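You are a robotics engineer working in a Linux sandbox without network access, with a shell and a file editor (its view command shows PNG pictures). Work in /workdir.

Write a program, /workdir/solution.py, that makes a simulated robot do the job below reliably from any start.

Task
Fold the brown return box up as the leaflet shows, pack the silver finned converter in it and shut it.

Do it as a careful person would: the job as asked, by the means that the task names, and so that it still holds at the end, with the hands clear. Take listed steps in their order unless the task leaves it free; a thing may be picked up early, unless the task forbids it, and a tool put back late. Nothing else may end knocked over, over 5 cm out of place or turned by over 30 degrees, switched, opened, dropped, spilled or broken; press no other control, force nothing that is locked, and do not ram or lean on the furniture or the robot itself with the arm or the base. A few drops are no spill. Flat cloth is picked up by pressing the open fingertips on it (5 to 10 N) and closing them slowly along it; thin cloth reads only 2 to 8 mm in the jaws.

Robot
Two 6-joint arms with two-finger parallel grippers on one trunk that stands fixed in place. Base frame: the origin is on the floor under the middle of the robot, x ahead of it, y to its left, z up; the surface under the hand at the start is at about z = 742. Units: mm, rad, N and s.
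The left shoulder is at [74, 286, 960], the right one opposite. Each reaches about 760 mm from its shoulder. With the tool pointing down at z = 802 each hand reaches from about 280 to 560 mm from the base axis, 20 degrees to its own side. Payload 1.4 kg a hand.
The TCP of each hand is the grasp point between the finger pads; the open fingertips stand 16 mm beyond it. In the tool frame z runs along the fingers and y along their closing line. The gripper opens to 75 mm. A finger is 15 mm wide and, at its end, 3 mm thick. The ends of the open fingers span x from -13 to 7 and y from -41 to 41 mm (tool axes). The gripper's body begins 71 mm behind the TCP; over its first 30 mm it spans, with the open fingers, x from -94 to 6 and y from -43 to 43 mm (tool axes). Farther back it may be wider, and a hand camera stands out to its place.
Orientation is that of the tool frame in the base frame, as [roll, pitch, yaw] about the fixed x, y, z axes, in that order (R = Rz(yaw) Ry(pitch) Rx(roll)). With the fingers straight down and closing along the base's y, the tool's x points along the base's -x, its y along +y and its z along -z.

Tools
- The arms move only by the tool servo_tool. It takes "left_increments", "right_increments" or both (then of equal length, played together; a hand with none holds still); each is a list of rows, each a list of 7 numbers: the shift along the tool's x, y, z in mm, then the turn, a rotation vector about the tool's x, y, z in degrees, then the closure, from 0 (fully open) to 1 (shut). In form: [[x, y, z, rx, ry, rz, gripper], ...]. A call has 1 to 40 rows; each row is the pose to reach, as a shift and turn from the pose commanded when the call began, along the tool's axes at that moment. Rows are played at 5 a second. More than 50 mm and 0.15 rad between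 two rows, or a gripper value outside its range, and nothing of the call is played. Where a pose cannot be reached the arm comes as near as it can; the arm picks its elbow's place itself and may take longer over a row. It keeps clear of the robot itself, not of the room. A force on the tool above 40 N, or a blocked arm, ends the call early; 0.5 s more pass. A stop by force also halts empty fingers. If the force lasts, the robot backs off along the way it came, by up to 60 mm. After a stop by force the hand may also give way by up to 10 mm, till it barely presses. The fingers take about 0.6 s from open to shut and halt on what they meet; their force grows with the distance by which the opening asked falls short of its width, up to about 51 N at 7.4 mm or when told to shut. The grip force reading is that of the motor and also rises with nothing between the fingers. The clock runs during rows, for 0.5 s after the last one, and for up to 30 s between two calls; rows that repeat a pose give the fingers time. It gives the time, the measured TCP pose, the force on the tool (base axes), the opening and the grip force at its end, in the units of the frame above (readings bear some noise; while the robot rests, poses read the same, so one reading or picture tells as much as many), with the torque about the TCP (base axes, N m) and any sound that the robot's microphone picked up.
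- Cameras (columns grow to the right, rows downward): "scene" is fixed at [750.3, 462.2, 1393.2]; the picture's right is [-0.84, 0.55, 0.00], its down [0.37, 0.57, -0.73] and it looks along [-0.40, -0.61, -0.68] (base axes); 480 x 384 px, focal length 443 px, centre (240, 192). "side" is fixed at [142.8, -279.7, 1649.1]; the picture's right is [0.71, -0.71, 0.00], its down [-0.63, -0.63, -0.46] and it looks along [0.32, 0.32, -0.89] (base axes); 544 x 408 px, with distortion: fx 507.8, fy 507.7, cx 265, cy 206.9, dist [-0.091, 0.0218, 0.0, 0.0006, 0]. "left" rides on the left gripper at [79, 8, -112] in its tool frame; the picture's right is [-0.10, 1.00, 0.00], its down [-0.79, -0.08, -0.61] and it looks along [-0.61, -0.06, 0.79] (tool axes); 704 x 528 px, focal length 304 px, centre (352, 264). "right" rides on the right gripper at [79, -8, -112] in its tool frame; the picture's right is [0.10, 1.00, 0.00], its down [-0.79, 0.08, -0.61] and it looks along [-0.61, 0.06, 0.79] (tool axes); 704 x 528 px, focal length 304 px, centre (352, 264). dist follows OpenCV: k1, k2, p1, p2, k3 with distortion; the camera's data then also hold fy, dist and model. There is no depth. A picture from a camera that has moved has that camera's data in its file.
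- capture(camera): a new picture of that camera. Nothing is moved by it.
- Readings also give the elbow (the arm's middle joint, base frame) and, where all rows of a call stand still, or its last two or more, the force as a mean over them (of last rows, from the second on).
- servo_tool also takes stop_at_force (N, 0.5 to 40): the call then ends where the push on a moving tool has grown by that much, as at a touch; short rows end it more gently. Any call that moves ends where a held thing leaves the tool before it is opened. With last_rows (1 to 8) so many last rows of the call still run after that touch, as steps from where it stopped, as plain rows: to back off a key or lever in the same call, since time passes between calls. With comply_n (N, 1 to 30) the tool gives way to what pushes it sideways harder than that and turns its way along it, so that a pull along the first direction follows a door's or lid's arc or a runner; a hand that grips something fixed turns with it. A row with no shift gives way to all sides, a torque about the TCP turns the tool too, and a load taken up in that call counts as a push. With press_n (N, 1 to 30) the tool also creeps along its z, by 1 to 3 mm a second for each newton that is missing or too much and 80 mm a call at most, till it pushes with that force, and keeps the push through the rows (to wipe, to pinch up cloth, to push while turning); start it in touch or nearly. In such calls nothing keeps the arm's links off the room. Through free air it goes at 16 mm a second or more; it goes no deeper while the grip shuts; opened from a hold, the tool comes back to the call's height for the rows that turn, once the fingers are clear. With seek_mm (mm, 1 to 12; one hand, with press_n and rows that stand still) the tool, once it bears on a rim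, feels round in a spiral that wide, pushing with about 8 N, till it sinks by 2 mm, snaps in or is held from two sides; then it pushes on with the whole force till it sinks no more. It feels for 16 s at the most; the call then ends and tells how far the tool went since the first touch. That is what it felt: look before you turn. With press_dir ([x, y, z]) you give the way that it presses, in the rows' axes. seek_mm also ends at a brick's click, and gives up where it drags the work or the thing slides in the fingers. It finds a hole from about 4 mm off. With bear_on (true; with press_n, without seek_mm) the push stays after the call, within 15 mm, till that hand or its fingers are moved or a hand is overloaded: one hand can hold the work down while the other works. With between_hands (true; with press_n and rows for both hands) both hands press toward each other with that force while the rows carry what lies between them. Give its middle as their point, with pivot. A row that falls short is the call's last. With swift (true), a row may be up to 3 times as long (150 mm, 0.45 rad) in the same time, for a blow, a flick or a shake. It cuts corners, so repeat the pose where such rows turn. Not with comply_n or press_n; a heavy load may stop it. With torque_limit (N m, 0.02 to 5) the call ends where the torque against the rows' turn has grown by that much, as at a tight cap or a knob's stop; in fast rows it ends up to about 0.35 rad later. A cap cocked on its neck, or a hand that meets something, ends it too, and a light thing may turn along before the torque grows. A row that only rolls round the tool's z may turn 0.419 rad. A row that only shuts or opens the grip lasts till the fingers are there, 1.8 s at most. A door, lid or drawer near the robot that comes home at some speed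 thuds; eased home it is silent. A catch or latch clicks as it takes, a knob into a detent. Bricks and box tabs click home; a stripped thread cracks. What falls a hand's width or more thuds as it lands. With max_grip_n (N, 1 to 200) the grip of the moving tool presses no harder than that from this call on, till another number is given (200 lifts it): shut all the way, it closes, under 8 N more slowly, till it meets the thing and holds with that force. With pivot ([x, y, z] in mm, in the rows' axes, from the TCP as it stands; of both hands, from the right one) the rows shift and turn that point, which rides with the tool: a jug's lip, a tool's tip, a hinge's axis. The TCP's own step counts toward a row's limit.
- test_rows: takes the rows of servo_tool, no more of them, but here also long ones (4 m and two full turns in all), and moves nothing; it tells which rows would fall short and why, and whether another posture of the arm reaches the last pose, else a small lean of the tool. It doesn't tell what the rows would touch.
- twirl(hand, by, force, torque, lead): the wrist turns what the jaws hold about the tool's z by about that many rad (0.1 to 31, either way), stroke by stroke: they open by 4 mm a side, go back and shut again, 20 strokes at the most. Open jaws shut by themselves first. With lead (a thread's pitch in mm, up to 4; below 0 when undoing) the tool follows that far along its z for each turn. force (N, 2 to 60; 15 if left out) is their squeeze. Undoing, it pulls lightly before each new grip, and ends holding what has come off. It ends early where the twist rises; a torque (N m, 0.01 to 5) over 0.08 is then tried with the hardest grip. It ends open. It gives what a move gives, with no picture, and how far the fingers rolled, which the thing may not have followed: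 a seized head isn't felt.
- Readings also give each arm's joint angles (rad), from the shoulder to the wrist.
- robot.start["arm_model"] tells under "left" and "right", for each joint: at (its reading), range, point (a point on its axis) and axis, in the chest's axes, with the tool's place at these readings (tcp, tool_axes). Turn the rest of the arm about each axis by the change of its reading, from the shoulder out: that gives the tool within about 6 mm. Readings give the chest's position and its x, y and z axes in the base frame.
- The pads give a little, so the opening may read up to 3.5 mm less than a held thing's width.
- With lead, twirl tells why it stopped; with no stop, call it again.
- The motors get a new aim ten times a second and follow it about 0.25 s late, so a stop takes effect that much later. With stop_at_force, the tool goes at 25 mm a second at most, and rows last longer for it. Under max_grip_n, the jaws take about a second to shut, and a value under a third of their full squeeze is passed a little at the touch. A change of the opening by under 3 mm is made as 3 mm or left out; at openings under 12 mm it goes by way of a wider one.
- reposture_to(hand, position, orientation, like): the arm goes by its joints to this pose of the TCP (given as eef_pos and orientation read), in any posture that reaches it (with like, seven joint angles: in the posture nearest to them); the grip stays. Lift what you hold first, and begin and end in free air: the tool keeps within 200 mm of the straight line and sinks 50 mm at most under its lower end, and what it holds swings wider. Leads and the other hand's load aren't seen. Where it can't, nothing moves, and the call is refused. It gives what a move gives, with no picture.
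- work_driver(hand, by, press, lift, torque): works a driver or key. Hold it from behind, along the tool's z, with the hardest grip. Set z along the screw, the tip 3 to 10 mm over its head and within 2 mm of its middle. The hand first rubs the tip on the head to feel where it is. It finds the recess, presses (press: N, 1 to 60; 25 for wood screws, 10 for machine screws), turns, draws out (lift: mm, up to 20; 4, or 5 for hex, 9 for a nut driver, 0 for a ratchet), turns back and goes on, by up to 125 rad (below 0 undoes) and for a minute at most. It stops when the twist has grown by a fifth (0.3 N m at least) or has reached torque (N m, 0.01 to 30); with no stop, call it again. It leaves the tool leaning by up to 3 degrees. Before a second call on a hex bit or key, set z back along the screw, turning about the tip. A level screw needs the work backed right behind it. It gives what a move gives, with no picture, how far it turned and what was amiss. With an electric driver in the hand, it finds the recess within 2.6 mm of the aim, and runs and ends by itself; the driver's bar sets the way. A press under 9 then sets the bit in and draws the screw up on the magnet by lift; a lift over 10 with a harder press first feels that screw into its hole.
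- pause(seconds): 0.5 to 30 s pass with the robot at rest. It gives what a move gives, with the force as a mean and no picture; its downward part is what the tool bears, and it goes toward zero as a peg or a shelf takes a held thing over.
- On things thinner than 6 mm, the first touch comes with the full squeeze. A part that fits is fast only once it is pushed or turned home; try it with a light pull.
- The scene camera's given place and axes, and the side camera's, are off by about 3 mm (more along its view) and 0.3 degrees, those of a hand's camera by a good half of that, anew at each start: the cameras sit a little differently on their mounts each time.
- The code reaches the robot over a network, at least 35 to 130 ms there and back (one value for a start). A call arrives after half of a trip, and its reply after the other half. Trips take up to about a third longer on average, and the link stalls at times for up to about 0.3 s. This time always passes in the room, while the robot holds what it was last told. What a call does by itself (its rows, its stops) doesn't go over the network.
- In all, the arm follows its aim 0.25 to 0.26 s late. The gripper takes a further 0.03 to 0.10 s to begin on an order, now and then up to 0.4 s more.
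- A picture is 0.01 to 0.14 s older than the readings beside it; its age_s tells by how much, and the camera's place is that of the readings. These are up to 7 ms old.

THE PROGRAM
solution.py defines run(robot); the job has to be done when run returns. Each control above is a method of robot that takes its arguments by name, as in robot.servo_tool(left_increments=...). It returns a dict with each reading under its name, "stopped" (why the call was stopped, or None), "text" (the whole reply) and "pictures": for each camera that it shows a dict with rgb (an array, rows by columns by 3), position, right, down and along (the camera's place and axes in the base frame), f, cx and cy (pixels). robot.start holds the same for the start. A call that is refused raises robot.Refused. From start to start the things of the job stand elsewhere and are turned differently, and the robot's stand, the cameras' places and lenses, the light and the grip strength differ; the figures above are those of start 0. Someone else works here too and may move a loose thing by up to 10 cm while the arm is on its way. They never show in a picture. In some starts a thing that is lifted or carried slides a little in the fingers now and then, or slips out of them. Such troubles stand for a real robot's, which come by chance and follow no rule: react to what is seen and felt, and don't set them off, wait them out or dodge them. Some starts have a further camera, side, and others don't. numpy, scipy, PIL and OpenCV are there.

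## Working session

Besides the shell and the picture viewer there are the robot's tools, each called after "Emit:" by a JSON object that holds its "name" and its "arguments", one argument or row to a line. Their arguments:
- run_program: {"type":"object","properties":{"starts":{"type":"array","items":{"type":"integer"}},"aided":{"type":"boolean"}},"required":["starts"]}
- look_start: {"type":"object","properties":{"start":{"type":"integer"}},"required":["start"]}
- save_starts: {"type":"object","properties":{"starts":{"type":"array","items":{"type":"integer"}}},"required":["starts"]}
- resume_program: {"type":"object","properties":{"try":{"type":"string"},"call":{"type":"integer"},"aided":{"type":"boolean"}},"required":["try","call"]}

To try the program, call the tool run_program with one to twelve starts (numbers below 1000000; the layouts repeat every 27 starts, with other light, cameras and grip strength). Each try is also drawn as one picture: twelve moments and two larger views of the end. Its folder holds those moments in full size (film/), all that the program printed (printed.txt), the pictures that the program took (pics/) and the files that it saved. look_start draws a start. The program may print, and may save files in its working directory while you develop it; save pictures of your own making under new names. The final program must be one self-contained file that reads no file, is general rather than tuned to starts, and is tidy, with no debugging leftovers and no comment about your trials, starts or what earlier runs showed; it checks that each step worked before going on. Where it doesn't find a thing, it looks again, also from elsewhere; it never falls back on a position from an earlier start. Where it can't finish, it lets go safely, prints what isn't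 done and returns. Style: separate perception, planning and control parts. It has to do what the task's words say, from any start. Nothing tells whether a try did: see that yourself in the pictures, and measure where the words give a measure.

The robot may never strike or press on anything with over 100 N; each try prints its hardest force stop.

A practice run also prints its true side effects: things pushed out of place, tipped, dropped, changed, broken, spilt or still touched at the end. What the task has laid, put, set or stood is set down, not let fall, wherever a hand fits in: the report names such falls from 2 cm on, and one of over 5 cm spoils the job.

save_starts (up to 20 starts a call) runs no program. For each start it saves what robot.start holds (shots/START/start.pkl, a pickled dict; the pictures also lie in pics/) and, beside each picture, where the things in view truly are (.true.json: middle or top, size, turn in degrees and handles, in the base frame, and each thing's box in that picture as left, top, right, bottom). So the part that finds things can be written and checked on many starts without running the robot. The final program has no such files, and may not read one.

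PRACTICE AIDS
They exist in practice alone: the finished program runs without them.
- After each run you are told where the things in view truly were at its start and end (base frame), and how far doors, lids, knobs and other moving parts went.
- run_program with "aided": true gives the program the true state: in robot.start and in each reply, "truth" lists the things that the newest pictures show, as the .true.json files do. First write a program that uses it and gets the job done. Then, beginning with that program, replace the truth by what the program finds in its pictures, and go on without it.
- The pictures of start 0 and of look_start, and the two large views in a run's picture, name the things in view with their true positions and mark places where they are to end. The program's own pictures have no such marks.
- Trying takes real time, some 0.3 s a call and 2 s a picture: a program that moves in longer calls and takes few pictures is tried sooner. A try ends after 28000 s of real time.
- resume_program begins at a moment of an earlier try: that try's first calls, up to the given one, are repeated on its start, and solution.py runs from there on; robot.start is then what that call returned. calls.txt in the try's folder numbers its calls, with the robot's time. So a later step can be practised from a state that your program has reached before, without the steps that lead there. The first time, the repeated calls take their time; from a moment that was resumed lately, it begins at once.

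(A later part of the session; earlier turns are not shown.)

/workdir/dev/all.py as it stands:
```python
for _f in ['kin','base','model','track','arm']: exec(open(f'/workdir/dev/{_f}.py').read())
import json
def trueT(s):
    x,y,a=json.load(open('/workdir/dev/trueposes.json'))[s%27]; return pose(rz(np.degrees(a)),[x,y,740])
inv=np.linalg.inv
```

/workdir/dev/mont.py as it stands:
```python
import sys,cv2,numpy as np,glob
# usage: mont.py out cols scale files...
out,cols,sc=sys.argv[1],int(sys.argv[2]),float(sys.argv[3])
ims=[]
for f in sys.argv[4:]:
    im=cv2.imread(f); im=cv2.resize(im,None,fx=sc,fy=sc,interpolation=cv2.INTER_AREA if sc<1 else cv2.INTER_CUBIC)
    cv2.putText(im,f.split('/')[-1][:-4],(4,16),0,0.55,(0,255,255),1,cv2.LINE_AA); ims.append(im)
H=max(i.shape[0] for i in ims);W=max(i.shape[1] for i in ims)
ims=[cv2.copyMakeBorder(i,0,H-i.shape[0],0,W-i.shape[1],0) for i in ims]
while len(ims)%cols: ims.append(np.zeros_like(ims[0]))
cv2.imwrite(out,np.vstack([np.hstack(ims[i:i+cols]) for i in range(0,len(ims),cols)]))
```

```bash
cd /workdir
cat dev/calib3.py | cut -c1-220; cat dev/e2.py dev/e3.py | cut -c1-200; python3 - <<'EOF'
import json,glob
for f in ['shots/0/pics/000_scene.true.json']:
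    d=json.load(open('/workdir/'+f)); d=d if isinstance(d,list) else d.get('things',d)
    for t in d:
        if not t['name'].startswith('brown'): print(t)
EOF
```

```text
exec(open('dev/all.py').read())
from scipy.optimize import least_squares
V=pickle.load(open('dev/views.pkl','rb'))
def grav(c,q):
    T,P,A=c.frames(q)
    com=[(P[1]+P[2])/2,(P[2]+P[3])/2,P[3],P[4],P[5]+(T[:3,3]-P[5])*0.3]; m=[1.47,0.98,0.47,0.4,0.9]; first=[1,2,3,4,5]
    return np.array([sum(np.cross(com[i]-P[j],[0,0,-9.81e-3*m[i]])@A[j] for i in range(5) if first[i]>=j) for j in range(6)])
ST={}; CACHE={}
def data(s,h):
    if (s,h) in CACHE: return CACHE[s,h]
    if s not in ST: ST[s]=pickle.load(open(f'runs/005_start{s}/log.pkl','rb'))['start']
    c=Chain(ST[s],h); vs=[v for v in V if v['s']==s and v['h']==h]
    X=[inv(v['M'])@cam_pose(v['p']) for v in vs]; Xm=pose(Rot.from_matrix([x[:3,:3] for x in X]).mean().as_matrix(),np.mean([x[:3,3] for x in X],0))
    rows=[]
    for i,v in enumerate(vs):
        M=cam_pose(v['p'])@inv(Xm); q=c.ik(M,v['q'],-.1)[0]; g=grav(c,q); dirn=np.sign(v['q']-vs[i-1]['q']); err=np.degrees(c.ik(v['cmd'],v['q'])[0]-q)
        Tt=trueT(s)@inv(v['T'])@inv(Xm)
        rows.append(dict(q=q,g=g,dirn=dirn,err=err,Tt=Tt,H=v['f']['H']))
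    CACHE[s,h]=c,Xm,rows; return CACHE[s,h]
def basis(c,r,q):
    T,P,A=c.frames(q); p=T[:3,3]; k=1/57.3
    rot=lambda a,o:np.r_[np.cross(a,p-o)*k,a]
    J=np.array([rot(A[j],P[j]) for j in range(6)]).T
    tr=lambda a:np.r_[a,0,0,0]; I=np.eye(3)
    # link frames
    Rs=[];R=np.eye(3)
    for kx,a in zip(c.axis,q-c.at): R=R@rodrigues(kx,a); Rs.append(R)
    B=dict(off=J,grav=J*r['g'],gain=J*(q-[.7,.7,1.4,.8,1.5,0]),dirn=J*r['dirn'],err=J*r['err'],sgn=J*np.tanh(r['g']*10),sin=np.c_[J*np.sin(2*q),J*np.cos(2*q)],
      base=np.array([tr(a) for a in I]+[rot(a,np.array([400,0,740])) for a in I]).T,
      box=np.array([tr(a) for a in I[:2]]+[rot(I[2],np.array([400,0,740]))]).T,
      tool=np.array([tr(a) for a in T[:3,:3].T]+[rot(a,p) for a in T[:3,:3].T]).T,
      length=np.array([tr((P[2]-P[1])/264),tr((P[3]-P[2])/252)]).T,
      shift=np.array([tr(a) for R in Rs[:5] for a in R.T]).T,
      tilt=np.array([rot(a,P[j]) for j,R in enumerate(Rs[:5]) for a in R.T]).T)
    return T,B
SIG=dict(off=3,grav=.2,gain=1,dirn=.2,err=.5,sgn=.3,sin=.3,base=2,box=.3,tool=2,length=2,shift=2,tilt=.5)
def fit(s,h,use,test=None):
    c,Xm,rows=data(s,h); off=np.zeros(6)
    for it in range(2):
        As,es,Ws=[],[],[]
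        for r in rows:
            T,B=basis(c,r,r['q']+np.radians(off))
            e=np.r_[r['Tt'][:3,3]-T[:3,3],np.degrees(rotvec(r['Tt'][:3,:3]@T[:3,:3].T))]+B['off']@off
            # pnp covariance in these coordinates
            C=r['Tt']@Xm; R=C[:3,:3]; d=T[:3,3]-C[:3,3]; K=np.array([[0,-d[2],d[1]],[d[2],0,-d[0]],[-d[1],d[0],0]])
            G=np.block([[R,-K@R],[np.zeros((3,3)),R*57.3]]); cov=G@inv(r['H'])@G.T*2+np.diag([.3,.3,.3,.04,.04,.04])**2
            As.append(np.hstack([B[k] for k in use])); es.append(e); Ws.append(np.linalg.cholesky(inv(cov)).T)
        sig=np.concatenate([np.full(B[k].shape[1],SIG[k]) for k in use])
        A=np.vstack([W@a for W,a in zip(Ws,As)]); b=np.concatenate([W@e for W,e in zip(Ws,es)])
        Hh=A.T@A+np.diag(1/sig**2); x=np.linalg.solve(Hh,A.T@b); off=x[:6]
    loo=[]
    for W,a,e in zip(Ws,As,es):
        wa=W@a; xi=np.linalg.solve(Hh-wa.T@wa,A.T@b-wa.T@W@e); loo.append(e-a@xi)
    i=0;o={}
    for k in use: o[k]=x[i:i+B[k].shape[1]]; i+=B[k].shape[1]
    ev=((A@x-b)**2).sum()+(x**2/sig**2).sum()+np.linalg.slogdet(Hh)[1]+2*np.log(sig).sum()
    return np.array(loo),o,ev
if __name__=='__main__':
  b0=['off','box','tool']
  for use in [b0]+[b0+[k] for k in ['base','grav','gain','dirn','err','sgn','sin','length','shift','tilt']]+[b0+['shift','tilt']+[k] for k in ['base','grav','gain','dirn','err','sgn','sin']]:
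    es=[fit(s,h,use) for s in (0,1,15) for h in ('left','right')]
    print(use[3:],np.sqrt((np.vstack([e[0] for e in es])**2).mean(0)),round(sum(e[2] for e in es)))
def run(robot):
    b = Bot(robot); rng = np.random.default_rng(1)
    t = truth_of(robot.start)['box']; c = np.array(t['centre'])
    park = {'left': pose(tool(0, 0), [300, 400, 960]), 'right': pose(tool(0, 0), [300, -400, 980])}
    b.go(**park); b.snap('scene'); b.snap('side')
    for h, sg in (('left', 1), ('right', -1)):
        n = 0
        while n < 26:
            p = c + [rng.uniform(-70, 70), rng.uniform(-110, 110), rng.uniform(55, 170)]
            az = np.degrees(np.arctan2(p[1] - sg * 300, p[0] - 60))
            R = rz(az) @ ry(-rng.uniform(-10, 45)) @ rx(rng.uniform(-25, 25)) @ rz(rng.uniform(-95, 95)) @ DOWN
            T = pose(R, p)
            cam = apply(T, [79, 8 * sg, -112]); al = R @ [-.61, -.06 * sg, .79]
            if al[2] > -0.5 or cam[0] < 200 or apply(T, [-94, 0, -71])[0] > c[0] + 130: continue
            hit = cam + al * (741 - cam[2]) / al[2]
            if np.linalg.norm(hit - c - [30, 0, 0]) > 150: continue
            path = interp(b.cmd[h], T, 35, 0.13)
            if not path_ok(b, h, path): continue
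            b.play({h: path + [T]}, {h: 1.0}); b.snap(h); n += 1
        b.go(**{h: pose(b.cmd[h][:3, :3], b.cmd[h][:3, 3] * [1, 1, 0] + [-20, sg * 60, 900])})
        b.go(**{h: park[h]})
    b.save()
def run(robot):
    g = Rig(robot); c = CAL[1]; B = box_pose(c['box'])
    for h in HANDS: g.model[h].x, g.model[h].tip_in_camera = map(np.array, c[h])
    at = lambda u, v, z, az, tilt, roll: B @ pose(tool(az, tilt, roll), [u, v, z])
    R = lambda z: at(0, -10, z, 50, 30, -30)
    L = lambda v, z, tilt=15: at(0, v, z, -90, tilt, 90)
    g.go(left=at(10, 30, 50, -30, 0, 30), right=at(0, -200, 150, 50, 10, -30), hold=3)
    T = tips_from_pictures(g.model['left'], [g.snap('left')]); print(T[:3, 3] - g.model['left'].tip_in_camera[:3, 3], T.tolist()); g.model['left'].tip_in_camera = T
    g.go(left=L(150, 90), grips=dict(left=1, right=1)); g.go(right=R(90))
    g.go(left=L(130, 15), right=R(12), hold=3)
    g.go(right=R(-20), left=L(130, -5), step=5, hold=2); g.show('right', '', B); g.show('left', '', B)
    for v in (124, 120, 116, 112):
        g.go(left=L(v, -3), hold=1); g.show('left', 'v%d' % v, B)
    g.snap('left')
    for a in (0, 4, 8, 15, 22, 30, 40, 50, 60):
        r = np.radians(a); g.go(left=L(81.5 + 38 * np.cos(r) - 7.5, 38 * np.sin(r)), step=2, hold=1); g.show('left', 'a%d' % a, B)
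    g.snap('left')
    g.go(left=L(135, 25), step=5, hold=3); g.show('left', 'off', B); g.snap('left')
    g.save()
{'name': 'silver finned converter', 'centre': [377.0, -201.0, 752.0], 'size': [102.0, 50.0, 24.0], 'yaw': -158.0, 'tilt': 0, 'foot_top_z': [740.0, 764.0], 'box': [192, 156, 234, 194]}
{'name': 'burnt fan', 'centre': [279.0, -330.0, 754.0], 'size': [69.0, 60.0, 25.0], 'yaw': -96.0, 'tilt': 0, 'foot_top_z': [742.0, 767.0], 'box': [207, 119, 238, 146]}
{'name': 'tray', 'centre': [410.0, -310.0, 754.0], 'size': [104.0, 120.0, 24.0], 'yaw': -90.0, 'tilt': 0, 'foot_top_z': [742.0, 766.0], 'box': [146, 130, 212, 177]}
{'name': 'white dust filter', 'centre': [279.0, -435.0, 747.0], 'size': [60.0, 60.0, 10.0], 'yaw': -87.0, 'tilt': 0, 'foot_top_z': [742.0, 752.0], 'box': [185, 105, 216, 125]}
{'name': 'blue charger', 'centre': [404.0, -485.0, 795.0], 'size': [176.0, 108.0, 108.0], 'yaw': -90.0, 'tilt': 0, 'foot_top_z': [742.0, 849.0], 'box': [114, 83, 183, 143]}
```

```bash
cd /workdir; python3 dev/mont.py v/m.png 6 0.36 $(for n in 0 2 4 6 8 9 12 14 17 20 22 25 26 28 31 33 36 39; do echo shots/$n/pics/000_left.png shots/$n/pics/000_right.png; done); python3 - <<'EOF'
import pickle,numpy as np
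for n in (0,1,2,4,6,12,26,33):
    s=pickle.load(open(f'/workdir/shots/{n}/start.pkl','rb')); p=s['pictures']['left']
    print(n,s['left_eef_pos'],s['right_eef_pos'],s['left_orientation'],p['rgb'].shape,p['f'],p.get('dist'),s['pictures']['right']['f'],list(s['pictures']))
EOF
```

```text
0 [270.2, 40.4, 952.4] [335.4, -278.2, 951.9] [-3.133, 0.0, 3.14] (528, 704, 3) 303.8 None 303.8 ['scene', 'right', 'left', 'side']
1 [359.1, 161.2, 951.1] [318.4, -97.4, 951.3] [-3.14, -0.005, 3.14] (528, 704, 3) 303.8 None 303.8 ['scene', 'right', 'left', 'side']
2 [321.0, 230.5, 985.4] [314.5, -108.8, 951.3] [3.138, 0.002, 3.14] (528, 704, 3) 303.8 None 303.8 ['scene', 'right', 'left', 'side']
4 [288.4, 267.1, 1003.5] [375.0, -449.2, 950.5] [-3.138, -0.009, -3.141] (528, 704, 3) 303.8 None 303.8 ['scene', 'right', 'left', 'side']
6 [323.2, 226.4, 1008.5] [318.4, -97.4, 951.5] [-3.136, 0.003, 3.142] (528, 704, 3) 303.8 None 303.8 ['scene', 'right', 'left', 'side']
12 [283.5, 275.7, 979.5] [271.9, 7.4, 951.3] [3.138, 0.005, 3.142] (528, 704, 3) 303.8 None 303.8 ['scene', 'right', 'left', 'side']
26 [346.7, 303.8, 951.2] [307.7, -379.5, 947.5] [-3.136, 0.002, 3.14] (528, 704, 3) 303.8 None 303.8 ['scene', 'right', 'left', 'side']
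33 [335.9, 210.1, 950.5] [323.5, -78.2, 951.5] [-3.141, 0.007, 3.141] (528, 704, 3) 303.8 None 303.8 ['scene', 'right', 'left', 'side']
```

View /workdir/v/m.png

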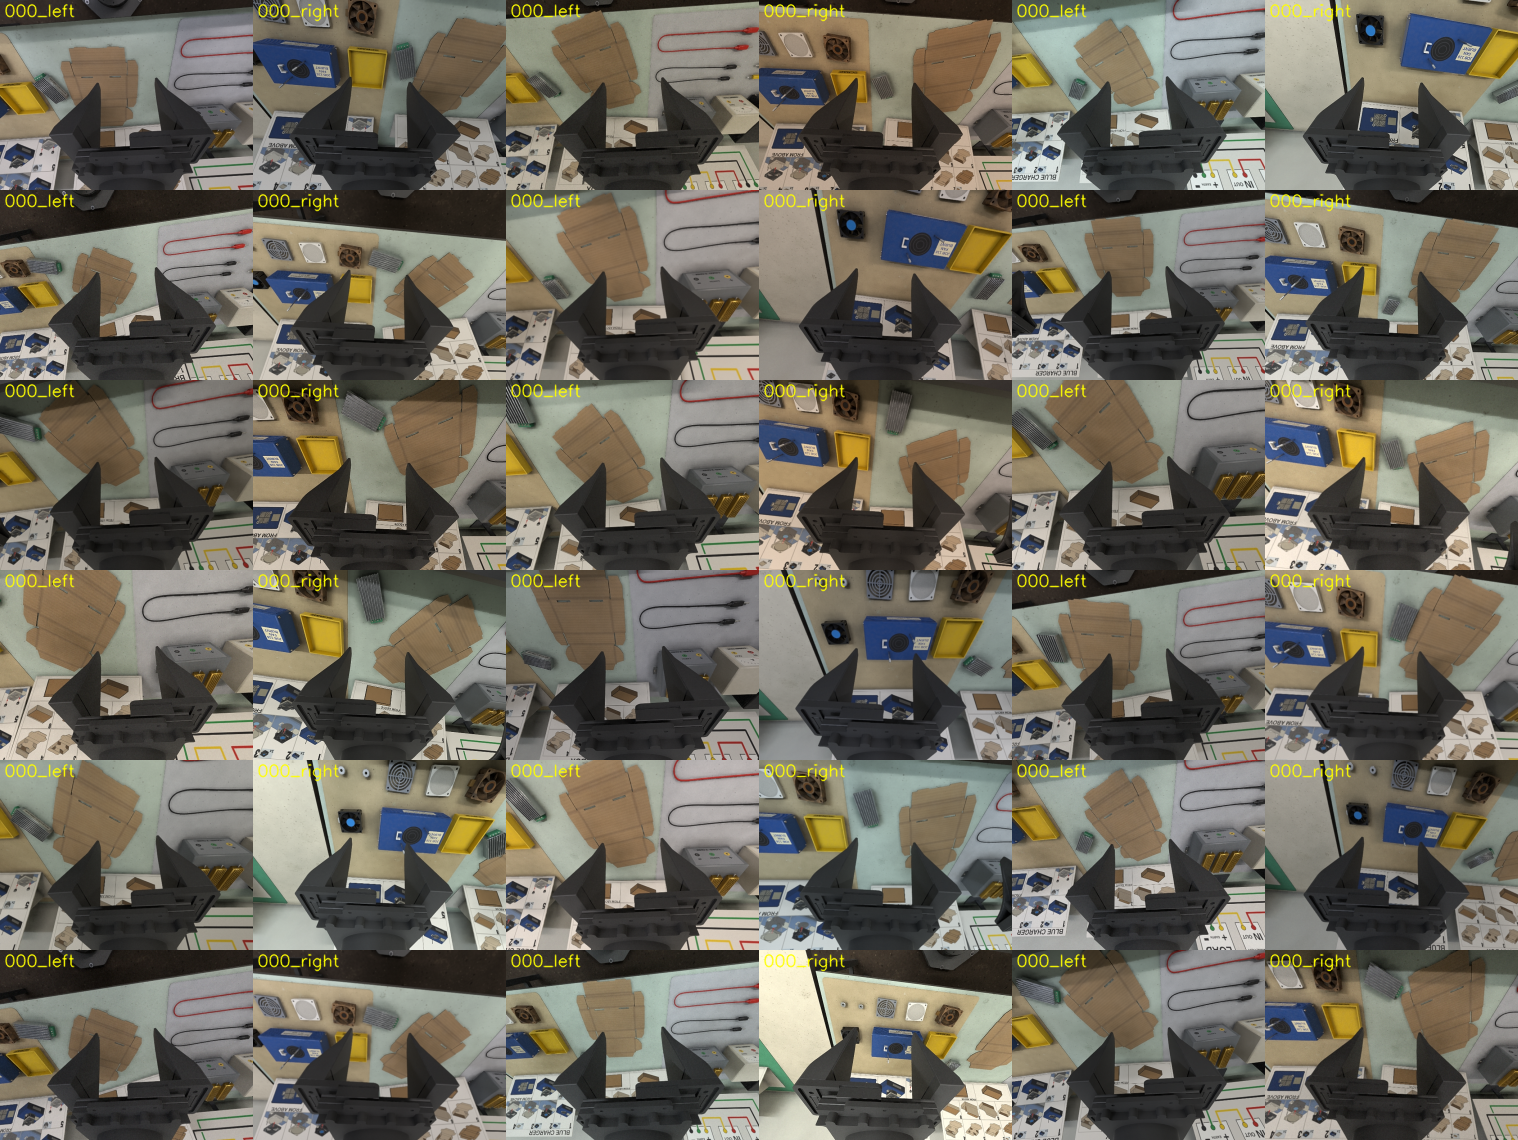

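```bash
cd /workdir; wc -l dev/*.py; ls
```

```text
     5 dev/all.py
    87 dev/arm.py
    81 dev/base.py
     6 dev/cal.py
    12 dev/calib1.py
    31 dev/calib2.py
    62 dev/calib3.py
    52 dev/clear.py
   149 dev/common.py
    15 dev/e1.py
   167 dev/e10.py
    57 dev/e11.py
    23 dev/e12.py
    16 dev/e13.py
    77 dev/e14.py
   109 dev/e15.py
    95 dev/e16.py
   108 dev/e17.py
   125 dev/e18.py
   157 dev/e19.py
    22 dev/e2.py
    57 dev/e20.py
    19 dev/e21.py
    12 dev/e22.py
    19 dev/e3.py
    22 dev/e4.py
    54 dev/e5.py
    61 dev/e6.py
    80 dev/e7.py
    94 dev/e8.py
   176 dev/e9.py
    20 dev/explore.py
    30 dev/fake.py
    31 dev/geo.py
    47 dev/kin.py
    18 dev/main.py
    61 dev/model.py
    11 dev/mont.py
   124 dev/rig.py
   116 dev/track.py
  2508 total
dev
pics
runs
shots
solution.py
start0
v
```

```bash
cd /workdir; cat dev/kin.py dev/base.py dev/model.py
```

```text
import numpy as np
from scipy.spatial.transform import Rotation as Rot

def rodrigues(k, a):
    K = np.array([[0, -k[2], k[1]], [k[2], 0, -k[0]], [-k[1], k[0], 0]])
    return np.eye(3) + np.sin(a) * K + (1 - np.cos(a)) * K @ K

def rotvec(R):
    w = np.array([R[2, 1] - R[1, 2], R[0, 2] - R[2, 0], R[1, 0] - R[0, 1]]) / 2
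    s, c = np.linalg.norm(w), (np.trace(R) - 1) / 2
    if c < -0.9: return Rot.from_matrix(R).as_rotvec()
    return w if s < 1e-9 else w / s * np.arctan2(s, c)

class Chain:
    JOINTS = [0, 1, 3, 4, 5, 6]
    def __init__(s, start, h):
        m = start['arm_model'][h]; J = s.JOINTS
        C = np.array(start['chest axes']).T; c = np.array(start['chest position'])
        s.at = np.array(m['at'])[J]
        s.lo, s.hi = np.array(m['range'])[J].T
        s.point = np.array(m['point'])[J] @ C.T + c
        ax = np.array(m['axis'])[J] @ C.T
        s.axis = ax / np.linalg.norm(ax, axis=1)[:, None]
        U, _, V = np.linalg.svd(C @ np.array(m['tool_axes']).T)
        s.tool = np.eye(4); s.tool[:3, :3] = U @ V; s.tool[:3, 3] = C @ np.array(m['tcp']) + c
    def frames(s, q):
        R, t = np.eye(3), np.zeros(3); P, A = [], []
        for p, k, a in zip(s.point, s.axis, q - s.at):
            P.append(R @ p + t); A.append(R @ k)
            Q = rodrigues(k, a)
            t = t + R @ (p - Q @ p); R = R @ Q
        T = np.eye(4); T[:3, :3] = R @ s.tool[:3, :3]; T[:3, 3] = R @ s.tool[:3, 3] + t
        return T, np.array(P), np.array(A)
    def fk(s, q): return s.frames(q)[0]
    def jac(s, q):
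        T, P, A = s.frames(q)
        return T, np.vstack([np.cross(A, T[:3, 3] - P).T, A.T])
    def ik(s, T, q, margin=0.0, iters=40):
        q = np.array(q, float); W = np.array([1, 1, 1, 200, 200, 200.])
        for _ in range(iters):
            M, J = s.jac(q)
            e = np.r_[T[:3, 3] - M[:3, 3], rotvec(T[:3, :3] @ M[:3, :3].T)] * W
            if np.linalg.norm(e) < 0.02: break
            J = J * W[:, None]
            d = np.linalg.solve(J.T @ J + 25 * np.eye(6), J.T @ e)
            q = np.clip(q + d / max(1, np.abs(d).max() / 0.4), s.lo + margin, s.hi - margin)
        return q, np.linalg.norm(e)
import numpy as np, cv2, pickle, time
from scipy.spatial.transform import Rotation as Rot
np.set_printoptions(precision=2, suppress=True, linewidth=200)

def pose(R, p):
    T = np.eye(4); T[:3, :3] = R; T[:3, 3] = p
    return T
def rx(a): return Rot.from_euler('x', a, degrees=True).as_matrix()
def ry(a): return Rot.from_euler('y', a, degrees=True).as_matrix()
def rz(a): return Rot.from_euler('z', a, degrees=True).as_matrix()
DOWN = np.diag([-1., 1., -1.])
def read_pose(r, h):
    return pose(Rot.from_euler('xyz', r[h + '_orientation']).as_matrix(), r[h + '_eef_pos'])
def interp(A, B, step=30., turn=0.1):
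    w = Rot.from_matrix(A[:3, :3].T @ B[:3, :3]).as_rotvec()
    n = max(1, int(np.ceil(max(np.linalg.norm(B[:3, 3] - A[:3, 3]) / step, np.linalg.norm(w) / turn))))
    return [pose(A[:3, :3] @ Rot.from_rotvec(w * k / n).as_matrix(), A[:3, 3] + (B[:3, 3] - A[:3, 3]) * k / n) for k in range(1, n + 1)]

class Bot:
    def __init__(s, robot):
        s.r = robot; s.last = robot.start
        s.cmd = {h: read_pose(robot.start, h) for h in ('left', 'right')}
        s.grip = {h: 1 - robot.start[h + '_opening'] / 75. for h in ('left', 'right')}
        s.log = []
        s.chain = {h: Chain(robot.start, h) for h in ('left', 'right')}
        s.q = {h: np.array(robot.start[h + '_joint angles'])[Chain.JOINTS] for h in ('left', 'right')}
    def rows(s, h, poses, grips):
        inv = np.linalg.inv(s.cmd[h]); out = []
        for T, g in zip(poses, grips):
            D = inv @ T
            out.append([*map(float, D[:3, 3]), *map(float, np.degrees(Rot.from_matrix(D[:3, :3]).as_rotvec())), float(np.clip(g, 0, 1))])
        return out
    def play(s, paths, grips=None, **kw):
        n = max(len(p) for p in paths.values())
        paths = {h: list(p) + [p[-1]] * (n - len(p)) for h, p in paths.items()}
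        G = {}
        for h in paths:
            q = s.q[h]
            for k, T in enumerate(paths[h]):
                q, e = s.chain[h].ik(T, q, 0.01)
                if e > 0.5: raise RuntimeError('unreachable %s row %d of %d err %.1f q %s p %s' % (h, k, n, e, q, T[:3, 3]))
        for h in paths:
            g = (grips or {}).get(h, s.grip[h])
            G[h] = [g] * n if np.isscalar(g) else list(g) + [g[-1]] * (n - len(g))
        for i in range(0, n, 40):
            args = {h + '_increments': s.rows(h, paths[h][i:i + 40], G[h][i:i + 40]) for h in paths}
            s.last = s.r.servo_tool(**args, **kw)
            for h in paths:
                s.cmd[h] = paths[h][i:i + 40][-1]; s.grip[h] = G[h][i:i + 40][-1]
            s.log.append(dict(kind='move', cmd={h: T.copy() for h, T in s.cmd.items()}, r={k: v for k, v in s.last.items() if k != 'pictures'}))
            for h in paths: s.q[h] = np.array(s.last[h + '_joint angles'])[Chain.JOINTS]
            for l in s.last['text'].split('\n'):
                if not l.startswith(('time_s', 'left_', 'right_', 'chest', 'left joints', 'right joints')): print('  NOTE', l)
            if s.last['stopped']:
                print('STOPPED', s.last['stopped'])
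                for h in paths: s.cmd[h] = read_pose(s.last, h)
                break
        return s.last
    def go(s, step=30., turn=0.1, grips=None, **targets):
        return s.play({h: interp(s.cmd[h], T, step, turn) for h, T in targets.items()}, grips)
    def show(s, h, tag=''):
        M = read_pose(s.last, h); D = np.linalg.inv(s.cmd[h]) @ M
        print(tag, h, 't=%.1f' % s.last['time_s'], 'pos', M[:3, 3], 'lag', M[:3, 3] - s.cmd[h][:3, 3], 'rot', np.degrees(Rot.from_matrix(D[:3, :3]).as_rotvec()), 'F', s.last[h + '_force'], 'open', s.last[h + '_opening'])
    def snap(s, cam):
        r = s.r.capture(camera=cam)
        s.log.append(dict(kind='pic', cam=cam, cmd={h: T.copy() for h, T in s.cmd.items()}, r=r, last={k: v for k, v in s.last.items() if k != 'pictures'}))
        return r
    def save(s, name='log.pkl'):
        pickle.dump(dict(start=s.r.start, log=s.log), open(name, 'wb'))

def tool(az, tilt, roll=0.):
    return rz(az) @ ry(-tilt) @ rz(roll) @ DOWN

def path_ok(b, h, path, margin=0.05, q=None):
    q = b.q[h] if q is None else q
    for T in path:
        q, e = b.chain[h].ik(T, q, margin)
        if e > 0.5: return False
    return True
def truth_of(r):
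    return {t['name'].replace('brown return box', '').strip() or 'box': t for t in r['truth']}
# Box frame: origin under the middle of the base panel, u (x) from the front wall to the back wall, v (y) to the left.
THICK = 3.0
def mirrored(half):
    return half + [(u, -v) for u, v in half[::-1]]
def flipped(outline):
    return [(u, -v) for u, v in outline[::-1]]
SIDE = [(45.7, 81.5), (45.7, 119.5), (-45.7, 119.5), (-45.7, 81.5)]
FRONT_EAR = [(-45.7, 84.5), (-45.7, 117.5), (-74.0, 117.5), (-94.0, 107.5), (-94.0, 84.5)]
BACK_EAR = [(91.5, 84.5), (91.5, 107.5), (71.3, 117.5), (45.7, 117.5), (45.7, 84.5)]
WING = [(168.7, 77.0), (157.3, 107.0), (127.0, 107.0), (113.9, 100.6), (104.7, 94.3), (98.6, 88.3), (95.2, 83.3), (93.5, 77.0)]
# name: parent, point on the crease, direction of the crease (folding up is positive), outline
PANELS = {
    'base': (None, (0, 0), (1, 0), mirrored([(49, 81.5), (-49, 81.5)])),
    'left side': ('base', (0, 81.5), (1, 0), SIDE),
    'right side': ('base', (0, -81.5), (-1, 0), flipped(SIDE)),
    'left front ear': ('left side', (-45.7, 0), (0, 1), FRONT_EAR),
    'right front ear': ('right side', (-45.7, 0), (0, 1), flipped(FRONT_EAR)),
    'left back ear': ('left side', (45.7, 0), (0, -1), BACK_EAR),
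    'right back ear': ('right side', (45.7, 0), (0, -1), flipped(BACK_EAR)),
    'front wall': ('base', (-49, 0), (0, 1), mirrored([(-49, 81.5), (-54, 83), (-87, 83)])),
    'wall top': ('front wall', (-87, 0), (0, 1), mirrored([(-87, 78.5), (-94, 78.5)])),
    'inner wall': ('wall top', (-94, 0), (0, 1), mirrored([(-94, 78.5), (-129, 75.6), (-129, 62), (-132, 60), (-132, 29), (-129, 27)])),
    'back wall': ('base', (49, 0), (0, -1), mirrored([(87, 81.5), (49, 81.5)])),
    'lid': ('back wall', (87, 0), (0, -1), mirrored([(175.5, 78), (168.7, 78), (168.7, 77), (93.5, 77), (93.5, 78), (87, 78)])),
    'left lid wing': ('lid', (0, 77), (1, 0), WING),
    'right lid wing': ('lid', (0, -77), (-1, 0), flipped(WING)),
    'lid flap': ('lid', (175, 0), (0, -1), mirrored([(205, 60.5), (175, 72.5)])),
}
SLOT = [(-39.7, 26.6), (-44, 26.6), (-44, 62.6), (-39.7, 62.6)]
SLOTS = [SLOT, flipped(SLOT)]
NAMES = list(PANELS)

def panel_frames(angles):
    out = {}
    for name, (parent, at, axis, _) in PANELS.items():
        T = np.eye(4)
        if parent:
            R = rodrigues((*axis, 0), np.radians(angles.get(name, 0.0)))
            p = np.array([*at, THICK / 2])
            T[:3, :3], T[:3, 3] = R, p - R @ p
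            T = out[parent] @ T
        out[name] = T
    return out

def apply(T, P):
    return np.asarray(P, float) @ T[:3, :3].T + T[:3, 3]

def outline_samples(step=3.0):
    """Points along every cut edge of the card, on both faces: panel index, point, outward normal, edge id."""
    rows = []; eid = 0
    for i, name in enumerate(NAMES):
        for poly in [PANELS[name][3]] + (SLOTS if name == 'base' else []):
            poly = np.array(poly, float)
            for a, b in zip(poly, np.roll(poly, -1, 0)):
                L = np.linalg.norm(b - a); t = (b - a) / L; eid += 1
                n = max(1, int((L - 2) / step))
                if L < 2.5: continue
                for s in (np.arange(n) + 0.5) / n * (L - 2) + 1:
                    for z in (0, THICK):
                        rows.append([i, *(a + t * s), z, t[1], -t[0], 0, t[0], t[1], 0, eid])
    return np.array(rows)
```

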